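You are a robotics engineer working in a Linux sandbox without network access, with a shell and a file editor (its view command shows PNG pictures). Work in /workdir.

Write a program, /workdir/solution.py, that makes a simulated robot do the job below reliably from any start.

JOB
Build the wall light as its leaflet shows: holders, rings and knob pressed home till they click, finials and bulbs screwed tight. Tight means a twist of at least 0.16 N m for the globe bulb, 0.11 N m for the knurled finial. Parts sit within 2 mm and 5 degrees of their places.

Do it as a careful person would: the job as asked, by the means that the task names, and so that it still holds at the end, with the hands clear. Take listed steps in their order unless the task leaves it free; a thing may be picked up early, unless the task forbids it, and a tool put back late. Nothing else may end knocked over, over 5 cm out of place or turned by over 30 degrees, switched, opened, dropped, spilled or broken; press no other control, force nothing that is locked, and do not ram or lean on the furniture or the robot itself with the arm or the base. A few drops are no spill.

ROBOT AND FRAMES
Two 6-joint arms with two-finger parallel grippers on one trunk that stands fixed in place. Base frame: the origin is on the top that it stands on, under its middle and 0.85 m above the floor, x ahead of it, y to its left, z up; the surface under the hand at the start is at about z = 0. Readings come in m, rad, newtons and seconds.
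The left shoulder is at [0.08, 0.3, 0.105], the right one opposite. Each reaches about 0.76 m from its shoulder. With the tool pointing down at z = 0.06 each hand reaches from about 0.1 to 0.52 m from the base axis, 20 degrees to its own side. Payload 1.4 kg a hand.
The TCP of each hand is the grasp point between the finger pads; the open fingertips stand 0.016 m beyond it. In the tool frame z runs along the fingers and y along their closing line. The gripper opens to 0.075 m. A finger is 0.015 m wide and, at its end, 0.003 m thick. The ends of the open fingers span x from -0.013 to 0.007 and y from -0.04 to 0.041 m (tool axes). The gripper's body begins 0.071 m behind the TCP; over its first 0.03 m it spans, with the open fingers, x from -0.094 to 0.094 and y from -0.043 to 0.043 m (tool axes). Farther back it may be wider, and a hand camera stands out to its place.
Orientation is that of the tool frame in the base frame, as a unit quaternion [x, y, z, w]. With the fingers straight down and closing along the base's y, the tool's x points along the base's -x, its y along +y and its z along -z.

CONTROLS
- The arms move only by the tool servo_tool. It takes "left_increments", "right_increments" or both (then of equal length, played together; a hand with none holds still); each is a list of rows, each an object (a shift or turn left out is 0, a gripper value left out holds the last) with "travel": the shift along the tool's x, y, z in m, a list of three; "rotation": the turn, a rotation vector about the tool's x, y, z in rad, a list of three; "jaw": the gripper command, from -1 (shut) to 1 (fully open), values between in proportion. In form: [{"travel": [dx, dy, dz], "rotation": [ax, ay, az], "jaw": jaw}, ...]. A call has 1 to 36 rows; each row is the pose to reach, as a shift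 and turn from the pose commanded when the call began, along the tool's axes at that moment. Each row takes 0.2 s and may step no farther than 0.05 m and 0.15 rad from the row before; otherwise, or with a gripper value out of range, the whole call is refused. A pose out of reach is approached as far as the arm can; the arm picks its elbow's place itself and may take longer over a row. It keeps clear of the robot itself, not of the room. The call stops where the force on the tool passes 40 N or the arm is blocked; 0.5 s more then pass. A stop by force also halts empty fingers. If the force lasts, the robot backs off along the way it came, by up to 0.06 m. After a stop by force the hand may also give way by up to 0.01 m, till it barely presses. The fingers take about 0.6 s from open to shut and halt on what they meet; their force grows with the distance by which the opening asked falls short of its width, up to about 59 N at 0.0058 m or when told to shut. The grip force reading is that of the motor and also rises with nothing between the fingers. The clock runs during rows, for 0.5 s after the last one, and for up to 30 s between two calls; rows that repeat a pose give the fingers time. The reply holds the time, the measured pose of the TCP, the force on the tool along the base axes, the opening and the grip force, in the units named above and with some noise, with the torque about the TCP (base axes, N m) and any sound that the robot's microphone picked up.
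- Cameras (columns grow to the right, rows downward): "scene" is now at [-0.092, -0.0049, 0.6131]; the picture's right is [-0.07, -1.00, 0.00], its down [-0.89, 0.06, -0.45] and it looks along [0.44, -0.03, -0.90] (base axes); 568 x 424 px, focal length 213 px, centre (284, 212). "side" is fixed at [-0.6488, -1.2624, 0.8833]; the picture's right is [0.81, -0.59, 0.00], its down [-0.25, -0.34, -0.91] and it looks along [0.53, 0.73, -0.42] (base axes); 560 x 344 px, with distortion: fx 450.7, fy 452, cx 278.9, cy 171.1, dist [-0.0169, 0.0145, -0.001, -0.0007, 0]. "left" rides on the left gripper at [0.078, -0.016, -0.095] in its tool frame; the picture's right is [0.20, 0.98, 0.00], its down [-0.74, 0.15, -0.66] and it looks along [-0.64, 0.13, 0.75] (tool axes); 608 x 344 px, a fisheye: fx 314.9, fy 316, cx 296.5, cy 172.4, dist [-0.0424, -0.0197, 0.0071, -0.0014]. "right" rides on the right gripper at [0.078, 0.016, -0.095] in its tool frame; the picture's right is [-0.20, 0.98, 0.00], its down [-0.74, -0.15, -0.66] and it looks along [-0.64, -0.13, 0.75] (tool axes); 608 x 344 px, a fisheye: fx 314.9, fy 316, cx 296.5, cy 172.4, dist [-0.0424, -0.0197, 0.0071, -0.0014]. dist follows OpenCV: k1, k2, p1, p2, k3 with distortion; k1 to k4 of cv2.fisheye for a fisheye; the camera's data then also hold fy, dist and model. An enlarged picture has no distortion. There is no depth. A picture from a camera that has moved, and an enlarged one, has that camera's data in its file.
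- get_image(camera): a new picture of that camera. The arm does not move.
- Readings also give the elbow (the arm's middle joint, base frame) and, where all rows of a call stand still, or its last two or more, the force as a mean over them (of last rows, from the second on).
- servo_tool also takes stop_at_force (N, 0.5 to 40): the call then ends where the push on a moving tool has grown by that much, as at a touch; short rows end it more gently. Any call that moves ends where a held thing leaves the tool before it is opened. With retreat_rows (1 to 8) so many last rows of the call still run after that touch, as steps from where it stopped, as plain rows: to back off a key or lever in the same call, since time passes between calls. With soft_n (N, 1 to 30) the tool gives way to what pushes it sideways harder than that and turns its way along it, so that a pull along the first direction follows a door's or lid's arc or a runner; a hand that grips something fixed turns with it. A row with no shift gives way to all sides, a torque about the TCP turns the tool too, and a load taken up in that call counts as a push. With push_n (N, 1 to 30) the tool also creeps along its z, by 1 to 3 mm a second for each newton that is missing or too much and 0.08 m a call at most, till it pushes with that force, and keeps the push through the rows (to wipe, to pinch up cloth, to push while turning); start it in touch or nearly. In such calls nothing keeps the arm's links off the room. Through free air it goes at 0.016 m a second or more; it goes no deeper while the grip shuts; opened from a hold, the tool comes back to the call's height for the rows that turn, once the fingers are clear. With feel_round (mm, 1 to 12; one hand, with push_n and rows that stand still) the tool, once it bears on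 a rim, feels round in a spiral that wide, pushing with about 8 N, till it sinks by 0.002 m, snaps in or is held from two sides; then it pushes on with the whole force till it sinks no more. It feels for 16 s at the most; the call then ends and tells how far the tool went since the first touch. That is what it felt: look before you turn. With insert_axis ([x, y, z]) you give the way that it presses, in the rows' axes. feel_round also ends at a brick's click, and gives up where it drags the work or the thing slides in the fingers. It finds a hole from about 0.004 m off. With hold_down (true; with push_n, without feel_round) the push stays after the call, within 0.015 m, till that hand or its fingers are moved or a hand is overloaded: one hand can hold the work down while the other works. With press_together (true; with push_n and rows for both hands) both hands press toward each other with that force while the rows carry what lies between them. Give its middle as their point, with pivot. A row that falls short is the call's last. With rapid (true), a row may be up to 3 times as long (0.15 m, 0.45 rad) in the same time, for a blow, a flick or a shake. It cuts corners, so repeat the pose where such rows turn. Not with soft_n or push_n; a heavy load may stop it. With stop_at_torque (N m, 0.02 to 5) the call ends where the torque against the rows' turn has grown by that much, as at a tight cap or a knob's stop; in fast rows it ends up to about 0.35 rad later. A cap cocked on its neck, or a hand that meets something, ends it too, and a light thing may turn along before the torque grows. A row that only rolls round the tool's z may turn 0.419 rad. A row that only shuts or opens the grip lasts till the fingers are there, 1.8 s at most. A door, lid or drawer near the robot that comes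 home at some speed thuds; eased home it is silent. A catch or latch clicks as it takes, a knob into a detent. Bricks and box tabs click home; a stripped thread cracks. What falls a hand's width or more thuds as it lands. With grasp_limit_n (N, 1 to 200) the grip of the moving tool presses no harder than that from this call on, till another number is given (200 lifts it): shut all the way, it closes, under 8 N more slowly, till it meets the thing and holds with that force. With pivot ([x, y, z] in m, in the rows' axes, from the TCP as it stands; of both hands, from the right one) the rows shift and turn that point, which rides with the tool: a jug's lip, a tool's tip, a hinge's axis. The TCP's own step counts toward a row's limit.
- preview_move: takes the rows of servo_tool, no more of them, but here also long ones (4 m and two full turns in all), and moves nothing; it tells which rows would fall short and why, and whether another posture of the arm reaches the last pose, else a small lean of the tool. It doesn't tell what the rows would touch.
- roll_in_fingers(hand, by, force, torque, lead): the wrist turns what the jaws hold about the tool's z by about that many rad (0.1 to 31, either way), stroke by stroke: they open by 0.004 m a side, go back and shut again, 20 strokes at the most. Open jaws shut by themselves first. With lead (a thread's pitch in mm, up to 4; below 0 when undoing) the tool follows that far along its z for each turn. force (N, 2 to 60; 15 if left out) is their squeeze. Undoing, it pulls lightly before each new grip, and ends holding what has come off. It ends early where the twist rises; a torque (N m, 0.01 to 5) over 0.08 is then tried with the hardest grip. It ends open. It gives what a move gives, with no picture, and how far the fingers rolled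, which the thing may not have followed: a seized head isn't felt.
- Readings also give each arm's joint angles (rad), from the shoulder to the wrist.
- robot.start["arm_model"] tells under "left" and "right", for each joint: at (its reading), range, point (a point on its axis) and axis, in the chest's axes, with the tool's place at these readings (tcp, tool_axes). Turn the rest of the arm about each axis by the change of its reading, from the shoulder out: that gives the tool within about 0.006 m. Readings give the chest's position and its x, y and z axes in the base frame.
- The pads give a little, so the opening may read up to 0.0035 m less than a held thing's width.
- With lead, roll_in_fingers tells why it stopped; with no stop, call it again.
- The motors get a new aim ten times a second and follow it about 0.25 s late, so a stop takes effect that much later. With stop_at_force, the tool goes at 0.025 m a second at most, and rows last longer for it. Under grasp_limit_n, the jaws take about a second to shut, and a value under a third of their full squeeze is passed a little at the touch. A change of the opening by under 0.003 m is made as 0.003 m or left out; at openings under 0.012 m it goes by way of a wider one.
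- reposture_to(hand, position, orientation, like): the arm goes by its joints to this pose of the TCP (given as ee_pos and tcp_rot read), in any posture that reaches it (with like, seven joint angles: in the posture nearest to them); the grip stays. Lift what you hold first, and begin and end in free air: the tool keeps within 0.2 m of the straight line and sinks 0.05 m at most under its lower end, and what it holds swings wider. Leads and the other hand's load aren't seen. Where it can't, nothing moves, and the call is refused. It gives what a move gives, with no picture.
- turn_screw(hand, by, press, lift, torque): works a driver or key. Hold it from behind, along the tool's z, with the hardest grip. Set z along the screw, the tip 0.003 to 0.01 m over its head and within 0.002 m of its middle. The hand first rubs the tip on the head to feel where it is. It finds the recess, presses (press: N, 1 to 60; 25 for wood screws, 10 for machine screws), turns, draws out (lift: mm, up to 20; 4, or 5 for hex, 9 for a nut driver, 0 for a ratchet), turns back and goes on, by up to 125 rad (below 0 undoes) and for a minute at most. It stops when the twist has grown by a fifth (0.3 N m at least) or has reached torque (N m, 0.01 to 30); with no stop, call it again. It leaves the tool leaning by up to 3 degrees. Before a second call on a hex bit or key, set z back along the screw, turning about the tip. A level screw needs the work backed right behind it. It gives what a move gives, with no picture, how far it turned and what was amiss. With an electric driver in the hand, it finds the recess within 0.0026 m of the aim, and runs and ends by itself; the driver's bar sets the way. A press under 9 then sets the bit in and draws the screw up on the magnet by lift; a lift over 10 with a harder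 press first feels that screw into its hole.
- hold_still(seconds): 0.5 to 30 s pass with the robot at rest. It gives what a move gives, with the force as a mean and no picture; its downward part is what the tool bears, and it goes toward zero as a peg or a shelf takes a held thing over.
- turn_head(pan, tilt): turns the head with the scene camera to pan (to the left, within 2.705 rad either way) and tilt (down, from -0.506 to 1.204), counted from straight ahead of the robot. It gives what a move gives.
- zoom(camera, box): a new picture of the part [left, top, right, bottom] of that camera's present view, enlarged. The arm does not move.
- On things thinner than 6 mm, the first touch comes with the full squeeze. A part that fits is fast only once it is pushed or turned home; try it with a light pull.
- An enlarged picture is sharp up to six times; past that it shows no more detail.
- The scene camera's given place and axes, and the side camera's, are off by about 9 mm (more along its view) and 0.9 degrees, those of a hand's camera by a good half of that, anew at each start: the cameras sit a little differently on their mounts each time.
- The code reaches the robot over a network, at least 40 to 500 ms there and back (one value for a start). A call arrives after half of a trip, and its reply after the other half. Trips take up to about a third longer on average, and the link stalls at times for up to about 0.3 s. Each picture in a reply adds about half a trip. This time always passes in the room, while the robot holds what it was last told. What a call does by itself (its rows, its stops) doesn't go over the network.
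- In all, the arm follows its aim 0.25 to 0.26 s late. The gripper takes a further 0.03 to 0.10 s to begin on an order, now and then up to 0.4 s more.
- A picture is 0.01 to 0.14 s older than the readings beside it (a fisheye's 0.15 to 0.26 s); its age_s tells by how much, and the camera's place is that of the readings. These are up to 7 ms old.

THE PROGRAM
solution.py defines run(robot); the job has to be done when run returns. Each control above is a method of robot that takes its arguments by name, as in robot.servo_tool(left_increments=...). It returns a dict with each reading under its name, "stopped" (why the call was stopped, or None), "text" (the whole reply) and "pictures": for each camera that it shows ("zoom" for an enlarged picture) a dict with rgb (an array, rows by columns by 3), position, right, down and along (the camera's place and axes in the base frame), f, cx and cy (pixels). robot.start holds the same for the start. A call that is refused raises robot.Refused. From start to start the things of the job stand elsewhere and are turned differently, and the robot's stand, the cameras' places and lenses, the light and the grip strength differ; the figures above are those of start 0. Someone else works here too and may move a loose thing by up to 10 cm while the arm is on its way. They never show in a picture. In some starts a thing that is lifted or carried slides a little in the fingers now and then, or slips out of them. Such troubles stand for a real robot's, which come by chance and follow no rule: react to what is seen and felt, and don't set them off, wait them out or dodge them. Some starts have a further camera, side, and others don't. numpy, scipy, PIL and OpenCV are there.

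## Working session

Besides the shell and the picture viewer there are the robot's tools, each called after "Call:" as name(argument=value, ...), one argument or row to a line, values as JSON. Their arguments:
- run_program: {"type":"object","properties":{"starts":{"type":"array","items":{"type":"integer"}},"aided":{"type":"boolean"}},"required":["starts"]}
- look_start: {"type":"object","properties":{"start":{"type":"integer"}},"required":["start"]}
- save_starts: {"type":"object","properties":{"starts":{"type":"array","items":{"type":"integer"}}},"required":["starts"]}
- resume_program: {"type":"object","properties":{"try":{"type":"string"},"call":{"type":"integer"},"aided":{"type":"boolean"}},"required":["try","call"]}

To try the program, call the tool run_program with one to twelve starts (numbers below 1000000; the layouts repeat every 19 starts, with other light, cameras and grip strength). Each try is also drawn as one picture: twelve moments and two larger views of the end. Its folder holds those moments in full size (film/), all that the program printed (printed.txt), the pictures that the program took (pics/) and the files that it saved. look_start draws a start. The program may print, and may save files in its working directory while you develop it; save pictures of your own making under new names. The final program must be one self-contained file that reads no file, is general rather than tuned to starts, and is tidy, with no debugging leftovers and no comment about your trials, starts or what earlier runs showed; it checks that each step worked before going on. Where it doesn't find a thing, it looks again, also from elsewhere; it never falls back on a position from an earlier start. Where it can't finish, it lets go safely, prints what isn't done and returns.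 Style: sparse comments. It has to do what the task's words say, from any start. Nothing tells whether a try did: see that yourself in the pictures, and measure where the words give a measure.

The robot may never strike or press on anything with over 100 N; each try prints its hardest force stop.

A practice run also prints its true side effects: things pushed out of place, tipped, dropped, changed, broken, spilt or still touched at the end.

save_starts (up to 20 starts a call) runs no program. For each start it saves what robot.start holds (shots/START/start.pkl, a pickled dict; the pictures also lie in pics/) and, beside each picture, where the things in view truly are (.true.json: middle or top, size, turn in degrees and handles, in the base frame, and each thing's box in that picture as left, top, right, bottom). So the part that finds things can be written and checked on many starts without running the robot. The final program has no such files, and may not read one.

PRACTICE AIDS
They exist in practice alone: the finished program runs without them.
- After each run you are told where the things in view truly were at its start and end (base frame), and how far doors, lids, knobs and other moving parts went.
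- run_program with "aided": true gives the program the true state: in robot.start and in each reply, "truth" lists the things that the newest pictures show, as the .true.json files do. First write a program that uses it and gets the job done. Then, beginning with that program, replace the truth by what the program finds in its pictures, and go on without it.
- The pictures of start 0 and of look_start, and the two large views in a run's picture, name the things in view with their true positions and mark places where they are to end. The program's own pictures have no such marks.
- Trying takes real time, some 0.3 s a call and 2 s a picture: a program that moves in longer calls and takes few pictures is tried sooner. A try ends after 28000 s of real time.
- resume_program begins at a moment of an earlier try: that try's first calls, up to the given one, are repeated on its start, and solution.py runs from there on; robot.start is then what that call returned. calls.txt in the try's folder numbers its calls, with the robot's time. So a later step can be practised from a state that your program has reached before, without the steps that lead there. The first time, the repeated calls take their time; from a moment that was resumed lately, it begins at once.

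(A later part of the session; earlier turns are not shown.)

```bash
cd /workdir && ls && wc -l src/*.py
```

```text
ba.py
dev_base.py
dev_tail.py
dv.py
ex
exp.py
lg.py
mk.py
mont.py
pics
runs
shots
show.py
solution.py
src
start0
sub.py
t_asm.py
t_asm2.py
t_b4.py
t_b5.py
t_bd.py
t_board.py
t_board2.py
t_board3.py
t_cal.py
t_cal2.py
t_cal3.py
t_cal4.py
t_cal5.py
t_ck.py
t_close.py
t_col.py
t_d2.py
t_dims.py
t_f.py
t_fing.py
t_fing2.py
t_grip.py
t_guard.py
t_guard2.py
t_k2.py
t_k3.py
t_kin.py
t_l.py
t_lag.py
t_map.py
t_parts.py
t_ph.py
t_put.py
t_put2.py
t_reach.py
t_rect.py
t_spot.py
t_spot2.py
t_tiles.py
t_tray.py
t_v.py
t_x.py
t_z.py
tmp
vw.py
   192 src/a_geom.py
   364 src/b_vision.py
   280 src/c_parts.py
   217 src/d_arm.py
   122 src/e_space.py
   215 src/f_bench.py
   146 src/g_survey.py
   308 src/h_handler.py
   234 src/i_job.py
  2078 total
```

```bash
cd /workdir && cat src/a_geom.py src/c_parts.py src/d_arm.py
```

```text
"""Builds the three-lamp wall light of the leaflet with a two-armed robot."""
import collections
import contextlib
import copy
import itertools
import math
import cv2
import numpy as np
from scipy.spatial.transform import Rotation

EX, EY, EZ = np.eye(3)
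RAD = math.pi / 180


# ---------------------------------------------------------------- geometry

def vec(*v):
    return np.array(v, float)


def norm(v):
    return math.sqrt(float(np.dot(v, v)))


def unit(v):
    return np.asarray(v, float) / (norm(v) + 1e-12)


def cross(a, b):
    return np.array([a[1] * b[2] - a[2] * b[1], a[2] * b[0] - a[0] * b[2], a[0] * b[1] - a[1] * b[0]])


def rot(v):
    return cv2.Rodrigues(np.asarray(v, float))[0]


def rotvec(R):
    return Rotation.from_matrix(R[:3, :3]).as_rotvec()


def pose(R=None, p=None):
    T = np.eye(4)
    if R is not None:
        T[:3, :3] = R
    if p is not None:
        T[:3, 3] = p
    return T


def shift(x=0.0, y=0.0, z=0.0):
    return pose(p=(x, y, z))


def spin(angle):
    return pose(rot(EZ * angle))


def inv(T):
    return pose(T[:3, :3].T, -T[:3, :3].T @ T[:3, 3])


def apply(T, points):
    return np.asarray(points) @ T[:3, :3].T + T[:3, 3]


def twist(v):
    return pose(rot(v[3:]), v[:3])


def untwist(T):
    return np.r_[T[:3, 3], rotvec(T)]


def rot_of(A, B):
    """The turn from A to B, in A's axes."""
    return cv2.Rodrigues(A[:3, :3].T @ B[:3, :3])[0].ravel()


def adjoint(T):
    """Takes a twist in the frame T to the frame that T is given in."""
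    R = T[:3, :3]
    return np.block([[R, np.cross(T[:3, 3], R.T).T], [np.zeros((3, 3)), R]])


def between(a, b):
    """The shortest rotation that takes direction a to direction b."""
    axis = cross(a, b)
    return rot(unit(axis) * math.atan2(norm(axis), np.dot(a, b)))


def angle_of(a, b):
    return math.atan2(norm(cross(a, b)), np.dot(a, b))


def wrap(angle, period=2 * math.pi):
    return (angle + period / 2) % period - period / 2


def heading(angle):
    return vec(math.cos(angle), math.sin(angle), 0)


def along_axis(axis, p):
    """A frame at p whose z is the given axis."""
    axis = unit(axis)
    x = unit(cross(EY if abs(axis[1]) < 0.9 else EX, axis))
    return pose(np.c_[x, cross(axis, x), axis], p)


def blend(A, B, s):
    return pose(A[:3, :3] @ rot(s * rotvec(A[:3, :3].T @ B[:3, :3])), A[:3, 3] + s * (B[:3, 3] - A[:3, 3]))


# -------------------------------------------------------------- kinematics

class Chain:
    """One arm: waist, three pitch joints, a sideways wrist joint and the roll."""
    UPPER, FORE, FORE_RISE, WRIST, TOOL, CRANK, OFFSET = 0.264, 0.245, 0.06, 0.074, 0.1663, 0.044, 0.02

    def __init__(self, model, chest):
        used = [0, 1, 3, 4, 5, 6]
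        self.base = vec(*model['point'][0][:2], model['point'][1][2]) + chest
        self.side = -model['axis'][0][2]
        self.low, self.high = np.array(model['range'])[used].T
        self.used = used

    def frames(self, q):
        """Shoulder, elbow, the two wrist points and the tool's pose."""
        out, lateral = heading(-self.side * q[0]), heading(math.pi / 2 - self.side * q[0])
        link = lambda a: out * math.sin(a) + EZ * math.cos(a)
        shoulder = self.base + out * self.OFFSET
        elbow = shoulder + self.UPPER * link(q[1])
        wrist = elbow + self.FORE * link(q[1] + q[2]) + self.FORE_RISE * link(q[1] + q[2] - math.pi / 2)
        pitch = q[1] + q[2] + q[3]
        centre = wrist + self.WRIST * link(pitch)
        swing, roll = self.side * (q[4] - math.pi / 2), -self.side * q[5]
        z = link(pitch) * math.cos(swing) + lateral * math.sin(swing)
        x0 = link(pitch + math.pi / 2)
        x = x0 * math.cos(roll) + cross(z, x0) * math.sin(roll)
        return shoulder, elbow, wrist, centre, pose(np.c_[x, cross(z, x), z], centre + self.TOOL * z + self.CRANK * x)

    def fk(self, q):
        return self.frames(q)[4]

    def ik(self, T):
        x, z = T[:3, 0], T[:3, 2]
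        w = T[:3, 3] - self.TOOL * z - self.CRANK * x - self.base
        azimuth = math.atan2(w[1], w[0])
        out, lateral = heading(azimuth), heading(azimuth + math.pi / 2)
        swing = math.asin(max(-1, min(1, z @ lateral)))
        pitch = math.atan2(z @ out, z[2]) % (2 * math.pi)
        r = math.hypot(w[0], w[1]) - self.OFFSET - self.WRIST * math.sin(pitch)
        h = w[2] - self.WRIST * math.cos(pitch)
        fore, reach = math.hypot(self.FORE, self.FORE_RISE), math.hypot(r, h)
        c = (reach ** 2 - self.UPPER ** 2 - fore ** 2) / (2 * self.UPPER * fore)
        if abs(c) > 1:
            return None
        bend = math.acos(c)
        q1 = math.atan2(r, h) - math.atan2(fore * math.sin(bend), self.UPPER + fore * c)
        q2 = bend + math.atan2(self.FORE_RISE, self.FORE)
        x0 = out * math.cos(pitch) - EZ * math.sin(pitch)
        roll = math.atan2(x @ cross(z, x0), x @ x0)
        return vec(-self.side * azimuth, q1, q2, pitch - q1 - q2, self.side * swing + math.pi / 2, -self.side * roll)

    def axes(self, q):
        """A point on each joint's axis, the axes, and the tool's pose."""
        shoulder, elbow, wrist, centre, T = self.frames(q)
        lateral = heading(math.pi / 2 - self.side * q[0])
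        axes = [-self.side * EZ, lateral, lateral, lateral, self.side * cross(centre - wrist, lateral) / self.WRIST,
                -self.side * T[:3, 2]]
        return np.array([self.base, shoulder, elbow, wrist, centre, centre]), np.array(axes), T

    def jacobian(self, q):
        """Shift of the TCP and turn of the tool, in the base's axes, for each joint."""
        points, axes, T = self.axes(q)
        return np.c_[np.cross(axes, T[:3, 3] - points), axes].T

    def weight(self, q):
        """Roughly the torque of gravity on each joint."""
        points, axes, T = self.axes(q)
        centres = np.r_[(points[1:4] + points[2:5]) / 2, [apply(T, (-0.044, 0, -0.11))]]
        loads = vec(1.2, 1.0, 0.75, 0.8) * 9.8
        moments = [loads[j:] @ (centres[j:] - points[j + 1]) for j in range(4)]
        return vec(0, *(m[0] * a[1] - m[1] * a[0] for m, a in zip(moments, axes[1:])), 0)

    def margin(self, q):
        return -1.0 if q is None else min((q - self.low).min(), (self.high - q).min())


def tool_pose(p, yaw, lean=0.0):
    """Fingers down, the camera looking along yaw; lean tips the fingers that way."""
    return pose(rot(EZ * yaw) @ rot(EY * (math.pi - lean)), p)


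# ------------------------------------------------------------------- parts

MM = 0.001
SEATS, STUDS, SHAFT = [(x, 0.013) for x in (-0.08, 0.0, 0.08)], [(x, 0.013) for x in (-0.04, 0.04)], (0.0, -0.033)
TRAY_FLOOR, SLAB_TOP, SEAT_FLOOR, SEAT_TOP, SHAFT_TOP, BOX_TOP, STUD_TOP = 0.005, 0.02, 0.0225, 0.032, 0.0345, 0.041, 0.053


def mm(*v):
    return np.array(v, float) * MM


def board_shape(covered=False):
    s = Shape().block(mm(-135, -50, 4), mm(135, 50, 18)).block(mm(-133, -48, 2), mm(133, 48, 20))
    for e in (-75, -45, -15, 15, 45, 75):
        out, up = 0.002 * math.cos(e * RAD), 0.002 * math.sin(e * RAD)
        s.oblong(0.133 + out, 0.048 + out, (0.018 if e > 0 else 0.004) + up, -GREEN, trim=0.006,
                 between=((e - 15) * RAD, (e + 15) * RAD))
    s.circle(0.0138, 0.0218, GREEN, SHAFT).oblong(0.116, 0.024, 0.0204, BLUE, 0.013)
    if covered:
        return s.block(mm(-116, -11, 0), mm(116, 37, 41))
    s.oblong(0.116, 0.024, BOX_TOP, BLUE, 0.013).oblong(0.113, 0.021, BOX_TOP, -BLUE, 0.013)
    for y in (-9.5, 35.5):
        s.block(mm(-116, y - 1.5, 0), mm(116, y + 1.5, 41))
    for x in (-114.5, 114.5):
        s.block(mm(x - 1.5, -11, 0), mm(x + 1.5, 37, 41))
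    for at in SEATS:
        s.circle(0.016, SEAT_TOP, -GREY, at).circle(0.0132, SEAT_TOP, GREY, at).tube(0.0132, 0.016, 0, SEAT_TOP, at)
        s.circle(0.0078, SEAT_FLOOR, WARM, at, 32).circle(0.0051, SEAT_FLOOR, -WARM, at, 24)
    return s


def finger_shape(gap):
    s = Shape()
    for k in (-1, 1):
        p = lambda x, y, z: (x * MM, k * (y * MM + gap / 2), z * MM)
        s.line(p(6, 2.94, 12.8), p(5.9, 7.63, -13.2), -k * EY, -GREY, 0.0011)
        s.line(p(5.9, 7.63, -13.2), p(5.9, 19.2, -40.8), -k * EY, -GREY, 0.0011)
        s.line(p(6, -0.28, 12.8), p(4.7, 2.16, -40.8), k * EY, -GREY, 0.0013, k * EY)
        s.line(p(5, -0.28, 13.8), p(-7.3, -0.41, 10.9), k * EY, -GREY, 0.0011, -k * EY)
        s.line(p(-7.3, -0.41, 10.9), p(-49.5, 2.42, -30.8), k * EY, -GREY, 0.002, -k * EY)
        s.line(p(6, 0.2, 13.8), p(6, 2.4, 13.8), -EZ, -GREY, 0.0003)
    return s


def finger_hulls(gap):
    """The corners of convex pieces that cover the fingers."""
    levels = [(15, -9, -1.2, 3.8), (-13, -33, -0.2, 8.6), (-60, -80, 1.5, 29)]
    return [np.array([(x * MM, k * (y * MM + gap / 2), z * MM) for z, back, inner, outer in levels[i:i + 2]
                      for x in (back, 6.5) for y in (inner, outer)]) for i in (0, 1) for k in (-1, 1)]


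class Kind:
    """A round part: z runs up its axis from its foot and drums (r, low, high) bound it. It is taken at the height
    grip, where it is width wide, with the fingertips one of the depths beyond that."""

    def __init__(self, name, count, tint, shape, drums, grip, width, depths, bore=0.0, lies=(), squeeze=30):
        self.name, self.count, self.tint, self.squeeze, self.lies = name, count, tint, squeeze, lies
        self.shape = self.outside = shape
        self.drums, self.depths, (self.grip, self.width, self.bore) = mm(*drums), mm(*depths), mm(grip, width, bore)
        self.radius, self.height = self.drums[:, 0].max(), self.drums[:, 2].max()
        self.middle = self.grip if name in ('bulb', 'finial') else self.height / 2
        around = np.array([heading(a) for a in np.arange(16) * math.pi / 8])
        self.rim = np.concatenate([r * around + EZ * z for r, low, high in self.drums for z in (low, high)])
        self.flesh = ((self.radius + self.bore) / 2 * around + EZ * self.height * 0.7 if bore else
                      np.concatenate([0.4 * r * around[::4] + EZ * (low + s * (high - low))
                                      for r, low, high in self.drums for s in (0.3, 0.7) if r > 0.5 * self.radius]))

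    def resting(self, xy, floor, tilt=0.0, yaw=0.0):
        """Its pose on a floor, with its middle over xy."""
        T = along_axis(heading(yaw) * math.sin(tilt) + EZ * math.cos(tilt), (*xy, 0)) @ shift(z=-self.middle)
        return shift(z=floor - apply(T, self.rim)[:, 2].min()) @ T

    def centre(self, T):
        return apply(T, EZ * self.middle)

    def spread(self, T, side, up, turn, tilt):
        """Twists for a shift, a turn about the vertical and a tilt, all about its middle."""
        return adjoint(inv(T) @ pose(p=self.centre(T))) * vec(side, side, up, tilt, tilt, turn)


def bulb_shape():
    a = np.linspace(-1.03, math.pi / 2, 12)
    s = Shape().outline(mm((7.9, 17), (12.3, 29.4)), BLUE).outline(np.c_[0.024 * np.cos(a), 0.05 + 0.024 * np.sin(a)], BLUE)
    s.circle(0.0079, 0.017, ANY, n=30, side=1).outline(mm((0, 1), (7.7, 1), (7.7, 17)), ANY, step=0.0028)
    return s.ball(0.0238, 0.05).tube(0, 0.0079, 0.001, 0.03)


def plate_shape():
    s = Shape().oblong(0.12, 0.028, 0.016, ANY).block(mm(-120, -28, 0), mm(120, 28, 16))
    for x in (-0.08, 0, 0.08):
        s.circle(0.0131, 0.016, ANY, (x, 0), 60)
    return s.circle(0.0032, 0.016, ANY, (-0.04, 0), 16).circle(0.0032, 0.016, ANY, (0.04, 0), 16)


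HOLDER = Kind('holder', 3, 'white', Shape().outline(mm((0, 0), (10.8, 0), (12.5, 1.7), (12.5, 50.6), (0, 50.6)), BLUE)
              .circle(0.0088, 0.0497, -BLUE, n=36, face=1).tube(0, 0.0125, 0.0017, 0.0497),
              [(12.5, 0, 50.6)], 38, 25, (10, 7, 4), lies=(90,))
FINIAL = Kind('finial', 2, 'shiny', Shape().outline(mm((0, 0), (6.9, 0), (6.9, 10), (4.9, 10), (4.9, 19.2), (8.85, 19.6),
                                                       (8.85, 30), (6.7, 32), (0, 32)), WARM, step=0.0008)
              .circle(0.00885, 0.03, ANY, n=40, side=1).tube(0, 0.0069, 0, 0.01).tube(0, 0.0049, 0, 0.032)
              .tube(0, 0.0088, 0.02, 0.03), [(7, 0, 10), (5, 10, 19), (9, 19, 32)], 25, 17.7, (6, 4, 2.5), lies=(84,))
ROSETTE = Kind('rosette', 3, 'shiny', Shape().outline(mm((0, 0), (21.95, 0), (21.95, 8.7), (19.1, 11.9), (0, 11.9)), WARM)
               .circle(0.02195, 0.0087, ANY, n=80, side=1).circle(0.0131, 0.0119, ANY, n=60, face=1)
               .tube(0.0131, 0.02195, 0, 0.0087), [(22, 0, 12)], 5.5, 44, (3.5, 2, 0.5), bore=13.1)
SHADE = Kind('shade', 3, 'amber', Shape().outline(mm((0, 0), (25, 0), (29, 13.2), (0, 13.2)), ORANGE)
             .circle(0.0132, 0, -ORANGE, n=60, side=-1).circle(0.0132, 0.002, -ORANGE, n=60, side=1),
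             [(26.2, 0, 5), (27.7, 5, 10), (29, 10, 14)], 12, 58, (8, 6, 4), bore=13.2, squeeze=14)
RING = Kind('ring', 3, 'black', Shape().outline(mm((0, 0), (16.85, 0), (16.85, 15.8), (0, 15.8)), -GREY)
            .circle(0.0128, 0.0158, ANY, n=60, face=1).circle(0.01685, 0.0158, ANY, n=70, side=1)
            .tube(0.0128, 0.01685, 0, 0.0158), [(17, 0, 16)], 11, 33.7, (4.5, 3, 1.5), bore=12.8)
BULB = Kind('bulb', 3, 'white', bulb_shape(), [(8, 0, 17), (11, 17, 28), (18, 29, 66), (22.5, 41.5, 58.5), (24, 49, 51),
                                               (9, 60, 73)], 50, 48, (13, 9, 6), lies=(71, 90), squeeze=18)
KNOB = Kind('knob', 1, 'black', Shape().outline(mm((0, 0), (10.9, 0), (10.9, 16.7), (9.8, 18), (0, 18)), -GREY, step=0.0008)
            .circle(0.0109, 0.0167, ANY, n=50, side=1).tube(0, 0.0108, 0, 0.0167), [(11, 0, 18)], 11, 21.8, (6, 4, 2),
            lies=(90,))
PLATE = Kind('plate', 1, None, plate_shape(), [(28, 0, 16)], 10, 56, (6, 4), squeeze=35)
CUP = Shape().circle(0.0118, 0.0153, GREY, n=60, side=1).circle(0.0089, 0.0153, -GREY, n=50).tube(0.0089, 0.0118, 0, 0.0153)
SHADE.outside = Shape().outline(mm((25, 0), (29, 13.2), (0, 13.2)), ORANGE).tube(0.0132, 0.025, 0, 0.002).tube(0.025, 0.026, 0, 0.012)
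PLATE.rim = mm(*[(x, y, z) for x in range(-120, 121, 15) for y in (-28, 28) for z in (0, 16)])
ROUND_KINDS = SHADE, BULB, RING, ROSETTE, HOLDER, FINIAL, KNOB
BOARD = board_shape()
# half sizes and posts (x, y, radius, height) of the tray with the pegs and the tray with the cups
TRAYS = [(mm(125, 135), mm((29, -40, 2, 9), (29, 40, 2, 9))), (mm(125, 125), mm(*[(79, y, 12, 16) for y in (-84, 0, 84)]))]


def share(view, tint, points):
    uv = view.project(points)
    ij = uv[view.usable(uv)].round().astype(int)
    return view.tint(tint)[ij[:, 1], ij[:, 0]].mean() if len(ij) else 0.0


def silhouette(view, kind, T):
    return cv2.convexHull(view.project(apply(T, kind.rim)).clip(-4000, 4000).astype(np.int32))


def colour_score(view, kind, T):
    """Is the part's colour there, and does it end where the part does?"""
    if not kind.tint:
        return 1.0
    centre = kind.centre(T)
    sight = unit(centre - view.T[:3, 3])
    flat = apply(T, kind.rim) - centre
    flat -= np.outer(flat @ sight, sight)
    ways = apply(along_axis(sight, 0), [heading(a) for a in np.arange(24) * math.pi / 12])
    halo = centre + ways * ((ways @ flat.T).max(1) + 0.004)[:, None]
< truncated lines 340-403 >
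...ng((0, 0), 0, tilt, yaw))[2]
        level = floor(small.on_level(uv, height + 0.003)[:2])
        return kind.resting(small.on_level(uv, height + level)[:2], level, tilt, yaw)

    found = []
    for _ in range(most):
        density = cv2.blur(cv2.blur(mask, (int(1.6 * size) | 1,) * 2), (int(size) | 1,) * 2)
        _, peak, _, uv = cv2.minMaxLoc(density)
        if peak < 0.12:
            break
        trials = [(*slide(small, kind.shape, placed(uv, *p), 0.7 * size + 4), p) for p in [(0, 0)] + postures]
        trials = [t for t in trials[:1] + sorted(trials[1:], key=lambda t: -t[0])[:3] if t[0] > 0.3]
        fits = [rest_fit(small, kind, placed(uv + move, *p)) for _, move, p in trials]
        fits = [f for f in fits if f and f.score > 0.35 and allowed(kind.centre(f.T)[:2])]
        fits = [rest_fit(view, kind, f.T, 0.001, tries=0) if k > 1 else f for f in fits]
        fit = max(filter(None, fits), key=lambda f: f.score, default=None)
        cv2.circle(mask, uv, int(0.9 * size), 0, -1)
        if fit and fit.score > 0.35:
            cv2.fillConvexPoly(mask, silhouette(small, kind, fit.T), 0)
            cv2.polylines(mask, [silhouette(small, kind, fit.T)], True, 0, 5)
            found.append(fit)
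    return found


def plan_match(view, channels, z, patches, yaws, best=3, near=None):
    """Poses at which a pattern of (channel, worth, x, y, half x, half y) patches best matches the bench seen from above."""
    cell = 0.004
    xs, ys = np.arange(-0.05, 0.62, cell), np.arange(-0.8, 0.95, cell)
    cells = np.stack(np.meshgrid(xs, ys, [z], indexing='ij'), -1)[:, :, 0]
    uv = view.project(cells)
    maps = [np.where(view.usable(uv), sample(c.astype(np.float32), uv), np.float32(0.4)) for c in channels]
    offsets = np.stack(np.meshgrid(*[np.arange(-42, 43) * cell] * 2, indexing='ij'), -1)
    inside = (cells[..., 0] > 0.12) & (cells[..., 0] < 0.46) & (near(cells[..., :2]) if near else True)
    found = []
    for yaw in yaws:
        local, kernels = offsets @ rot(EZ * yaw)[:2, :2], np.zeros((len(maps), 85, 85), np.float32)
        for channel, worth, x, y, half_x, half_y in patches:
            patch = (abs(local - (x, y)) <= (half_x, half_y)).all(-1)
            kernels[channel] += worth * patch / patch.sum()
        _, value, _, (j, i) = cv2.minMaxLoc(sum(cv2.filter2D(m, -1, k) for m, k in zip(maps, kernels)), np.uint8(inside))
        found.append((value, shift(xs[i], ys[j]) @ spin(yaw)))
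    return [T for _, T in sorted(found, key=lambda f: -f[0])[:best]]


def board_guesses(view):
    bare = view.tint('wood') | view.tint('green')
    channels = bare, view.tint('white'), ~(bare | view.tint('white') | view.tint('black'))
    patches = [(0, -1, 0, 0, 0.133, 0.048), (1, 1, 0, 0.013, 0.115, 0.022), (2, 1, 0, -0.033, 0.13, 0.014),
               (2, 0.25, 0.126, 0, 0.007, 0.046), (2, 0.25, -0.126, 0, 0.007, 0.046),
               (0, 0.3, 0, -0.068, 0.13, 0.01), (0, 0.3, 0, 0.068, 0.13, 0.01)]
    return plan_match(view, channels, 0.026, patches, np.arange(0, 360, 6) * RAD, 6)


def tray_guess(view, half, near):
    a, b = half
    patches = [(0, 1, 0, 0, a, b), (1, -1, 0, 0, a, b)] + [
        (c, w, *p) for c, w in ((0, -0.2), (1, 0.1)) for s in (-1, 1)
        for p in ((s * (a + 0.012), 0, 0.01, b), (0, s * (b + 0.012), a, 0.01))]
    return plan_match(view, (view.tint('green'), view.tint('wood')), 0.006, patches, np.arange(-24, 25, 3) * RAD, 1, near)[0]


def tray_shape(half):
    return Shape().oblong(*half, 0.007, vec(-1.6, 1.3, 0), trim=0.005)


def plate_guesses(view, near):
    channels = ~(view.tint('wood') | view.tint('green')) | view.tint('white'), view.tint('black') | view.tint('green')
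    patches = [(0, 1, 0, 0, 0.118, 0.026), (0, -0.3, 0, 0.046, 0.12, 0.008), (0, -0.3, 0, -0.046, 0.12, 0.008),
               (1, -1, 0, 0, 0.118, 0.026)] + [(1, 0.4, x, 0, 0.009, 0.009) for x in (-0.08, 0, 0.08)]
    return plan_match(view, channels, 0.02, patches, np.arange(0, 180, 5) * RAD, 3, near)


# -------------------------------------------------------------------- arms

class Trouble(Exception):
    pass


def fisheye_pixel(lens, d):
    r = math.hypot(d[0], d[1]) + 1e-9
    a = math.atan2(r, d[2])
    a *= 1 + sum(k * a ** (2 * i + 2) for i, k in enumerate(lens['dist']))
    return vec(lens['f'] * a * d[0] / r + lens['cx'], lens['fy'] * a * d[1] / r + lens['cy'])


class Arm:
    """Moves one arm in true coordinates; its reading errors are learnt with its own camera."""
    PLAY = vec(2.6, 0.7, 0.5, 0.7, 0.8, 1.2) * 1e-3
    DRAG = vec(4, 6, 7.5, 5.5, 5, 5) * 1e-3
    STIFF = vec(80, 80, 80, 10, 10, 10)
    # joint offsets, sag per N m, the mount's twist and the camera's twist
    USUAL = np.r_[np.zeros(6), 0, 6e-4, 1.5e-3, 4.5e-3, 0.011, 0, 0, 0, -0.004, 0, -0.014, 0, np.zeros(6)]
    DOUBT = np.r_[0.012, 0.012, 0.016, 0.05, 0.035, 0.04, 1e-6, 4e-4, 1.5e-3, 2e-3, 3e-3, 1e-6,
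                  0.015, 0.011, 0.005, 0.007, 0.009, 0.01, 0.004, 0.004, 0.006, 0.006, 0.006, 0.004]

    def __init__(self, robot, name):
        self.robot, self.name = robot, name
        self.chain = Chain(robot.start['arm_model'][name], vec(*robot.start['chest position']))
        self.lens = robot.start['pictures'][name]
        self.q, self.slack, self.bias = None, np.zeros(6), np.zeros(6)
        self.held, self.hold, self.gap, self.heard, self.refused = None, None, 0.075, '', []
        self.note(robot.start)
        self.command = self.chain.fk(self.q)
        self.plain_eye = inv(self.command) @ camera_pose(self.lens)
        self.sights, self.cov, self.wood = [], np.diag(self.DOUBT ** 2), WOOD
        self.adopt(self.USUAL.copy())

    def adopt(self, x):
        self.x = x
        self.mount = pose(p=self.chain.base) @ twist(x[12:18]) @ pose(p=-self.chain.base)
        self.unmount, self.eye = inv(self.mount), twist(x[18:]) @ self.plain_eye
        self.foot = shift(*apply(self.mount, self.chain.base)[:2])

    def note(self, reply):
        get = lambda key: reply[f'{self.name}_{key}']
        q = self.chain.ik(pose(Rotation.from_quat(get('tcp_rot')).as_matrix(), get('ee_pos')))
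        self.moved_to(vec(*get('joint angles'))[self.chain.used] if q is None else q)
        self.reply, self.opening = reply, get('opening')
        self.force, self.torque = vec(*get('ft_force')), vec(*get('ft_torque'))

    def moved_to(self, q):
        if self.q is not None:
            self.slack = np.clip(self.slack + (q - self.q) / (self.PLAY + 0.001), -1, 1)
        self.q = q

    def bent(self, q, slack=0.0):
        return q + self.x[:6] + self.x[6:12] * self.chain.weight(q) - self.PLAY * slack

    def pose_at(self, q, slack=0.0):
        return self.mount @ self.chain.fk(self.bent(q, slack))

    @property
    def tool(self):
        return self.pose_at(self.q, self.slack)

    def solve(self, T, margin=0.03):
        """The joint readings at which the tool is truly at T, or None."""
        q = self.chain.ik(self.unmount @ T)
        if q is None or self.chain.margin(q - self.x[:6]) < margin - 0.02:
            return None
        q = q - self.x[:6]
        q = q - self.x[6:12] * self.chain.weight(q)
        return q if self.chain.margin(q) >= margin else None

    def sensitivity(self, q, slack=0.0):
        """The camera's pose and its twist, about the origin, for each number of the model."""
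        points, axes, T = self.chain.axes(self.bent(q, slack))
        joints = adjoint(self.mount) @ np.c_[np.cross(points, axes), axes].T
        T = self.mount @ T
        return T @ self.eye, np.c_[joints, joints * self.chain.weight(q),
                                   adjoint(self.mount @ pose(p=self.chain.base)), adjoint(T)]

    def learn(self, fit, T=None):
        """Refits the model with one more sight of a thing at T, or of the fingers."""
        floor = vec(4, 4, 4, 30, 20, 15) * 1e-4 if T is not None else vec(4, 2, 5, 20, 20, 20) * 1e-4
        weight = np.linalg.inv(4 * np.linalg.inv(fit.info + np.eye(6)) + np.diag(floor ** 2))
        self.sights.append((fit.view.q, fit.view.slack, fit.C, T, weight))
        for _ in range(3):
            H, b = np.diag(self.DOUBT ** -2.0), (self.USUAL - self.x) / self.DOUBT ** 2
            for q, slack, C, T, weight in self.sights:
                if T is None:
                    error, A = untwist(self.eye @ C), np.eye(6, 24, 18)
                else:
                    camera, A = self.sensitivity(q, slack)
                    error, A = untwist(inv(T) @ camera @ C), adjoint(inv(T)) @ A
                H, b = H + A.T @ weight @ A, b - A.T @ weight @ error
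            self.cov = np.linalg.inv(H)
            self.adopt(self.x + self.cov @ b)

    def look(self, point, radius):
        """An enlarged picture of the ball round point, with the fingers masked."""
        d = apply(inv(self.tool @ self.eye), point)
        centre = np.clip(fisheye_pixel(self.lens, d), (12, 4), (596, 340))
        half = min(max(self.lens['f'] * math.atan(radius / norm(d)), 50), 210)
        size = np.minimum((half, 0.6 * half), np.minimum(centre, vec(608, 344) - centre))
        box = [int(round(v)) for v in np.r_[centre - size, centre + size]]
        view = View(self.robot.zoom(camera=self.name, box=box)['pictures']['zoom'])
        q = self.chain.ik(view.told @ inv(self.plain_eye))
        if q is not None:
            self.moved_to(q)
        view.q, view.slack, view.wood = self.q, self.slack, self.wood
        view.T, A = self.sensitivity(self.q, self.slack)
        repeat = adjoint(self.tool) * vec(4, 4, 4, 15, 15, 15) * 1e-4
        view.cov = A @ self.cov @ A.T + repeat @ repeat.T
        for corners in finger_hulls(self.opening):
            view.block(apply(view.T @ inv(self.eye), corners))
        return view

    def load(self):
        """Points of what the fingers hold, in the tool's frame, as balls of no size."""
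        if self.held:
            return np.c_[apply(self.hold, self.held.kind.rim), np.zeros(len(self.held.kind.rim))]

    def play(self, poses, gap=None, **options):
        """Plays commanded poses, given as the arm reads them; tells why it stopped, if it did."""
        if gap is not None:
            self.gap = min(max(gap, 0.0), 0.075)
        for first in range(0, len(poses), 36):
            batch, rows = poses[first:first + 36], []
            for T in batch:
                v = untwist(inv(self.command) @ T).round(7)
                rows.append({'travel': v[:3].tolist(), 'rotation': v[3:].tolist()})
                if gap is not None:
                    rows[-1]['jaw'] = self.gap / 0.0375 - 1
            reply = self.robot.servo_tool(**{self.name + '_increments': rows}, **options)
            self.command = batch[-1]
            self.note(reply)
            self.heard += reply['text'].lower()
            stopped = reply['stopped'] or ('out of reach' if 'out of reach' in reply['text'] else None)
            if stopped:
                self.relax()
                return stopped
        return None

    def relax(self):
        """Commands the pose that the arm is in."""
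        self.command = self.chain.fk(self.q + self.bias)
        try:
            self.note(self.robot.reposture_to(hand=self.name, position=self.command[:3, 3].tolist(), orientation=Rotation
                                              .from_matrix(self.command[:3, :3]).as_quat().tolist()))
        except self.robot.Refused:
            pass

    def spaced(self, path, pace, turn=0.14):
        """Rows along joint waypoints, easing in and out."""
        path = [self.chain.ik(self.command)] + list(path)
        fine = np.array([path[0]] + [a + (b - a) * s for a, b in zip(path, path[1:])
                                     for s in np.linspace(0, 1, 2 + int(abs(b - a).max() / 0.02))[1:]])
        poses = [self.chain.fk(q) for q in fine]
        steps = [max(norm(B[:3, 3] - A[:3, 3]) / pace, norm(rot_of(A, B)) / turn) for A, B in zip(poses, poses[1:])]
        done = np.r_[0, np.cumsum(steps)] + 1e-9 * np.arange(len(poses))
        widths = [0.5] + [1] * math.ceil(done[-1] - 1.4) + [0.6, 0.3] if done[-1] > 1.4 else [1] * math.ceil(done[-1])
        marks = np.cumsum(widths) / sum(widths) * done[-1]
        return [self.chain.fk([np.interp(m, done, column) for column in fine.T]) for m in marks]

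    def follow(self, path, rest=1, **options):
        """Runs through joint waypoints, leading the last one by the joints' drag."""
        last = path[-1] - ([self.q] + path)[-2]
        way = np.where(abs(last) > 0.03, np.sign(last), 0)
        self.slack = np.where(way, way, self.slack)
        rows = self.spaced(path[:-1] + [path[-1] + self.bias + self.DRAG * way], 0.04)
        stopped = self.play(rows + rows[-1:] * rest, **options)
        return stopped or self.arrived(path[-1], way, 0.7)

    def arrived(self, goal, way, gain):
        """Learns the sag from a move through free air, unless something has held the arm back."""
        if abs(goal - self.q).max() > 0.06:
            self.relax()
            return 'held back'
        self.bias = (self.bias + gain * abs(way) * (goal - self.q)).clip(-0.04, 0.04)
        return None

    def glide(self, *poses, pace=0.012, turn=0.14, push=0.0, free=True, rest=1, **options):
        """Moves in straight lines through true poses, leading each joint by its drag; push presses down at the end."""
        start, at, path, way = self.tool, self.q, [], np.zeros(6)
        for goal in poses:
            count = 1 + int(max(norm(goal[:3, 3] - start[:3, 3]) / 0.008, norm(rot_of(start, goal)) / 0.06))
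            for k in range(count):
                want = self.solve(blend(start, goal, (k + 1) / count), 0.0)
                if want is None:
                    return 'out of reach'
                want = want + self.PLAY * self.slack
                want = want + self.PLAY * (np.clip(self.slack + (want - self.q) / 0.001, -1, 1) - self.slack)
                way = np.where(abs(want - at) > 0.0008, np.sign(want - at), 0)
                path.append(want + self.bias + self.DRAG * way)
                at = np.where(way, want, at)
            start = goal
        if push:
            path.append(path[-1] - push * self.chain.jacobian(want)[2] / self.STIFF)
        rows = self.spaced(path, pace, turn)
        stopped = self.play(rows + rows[-1:] * rest, **options)
        return stopped or (self.arrived(want, way, 0.6) if free else None)

    def settle(self, T, tolerance, point=0 * EZ, tries=4):
        """Brings a point of the tool to within tolerance, sideways, of where it is at T."""
        for _ in range(tries):
            off = apply(self.tool, point) - apply(T, point)
            if norm(off[:2]) < tolerance and abs(off[2]) < 0.0015 and norm(rot_of(self.tool, T)) < 0.008:
                break
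            self.glide(T, rest=0)

    def grip(self, squeeze):
        self.play([self.command] * 2, 0.0, grasp_limit_n=squeeze)

    def open(self, gap):
        if abs(gap - self.gap) > 0.002:
            self.play([self.command], gap)
```

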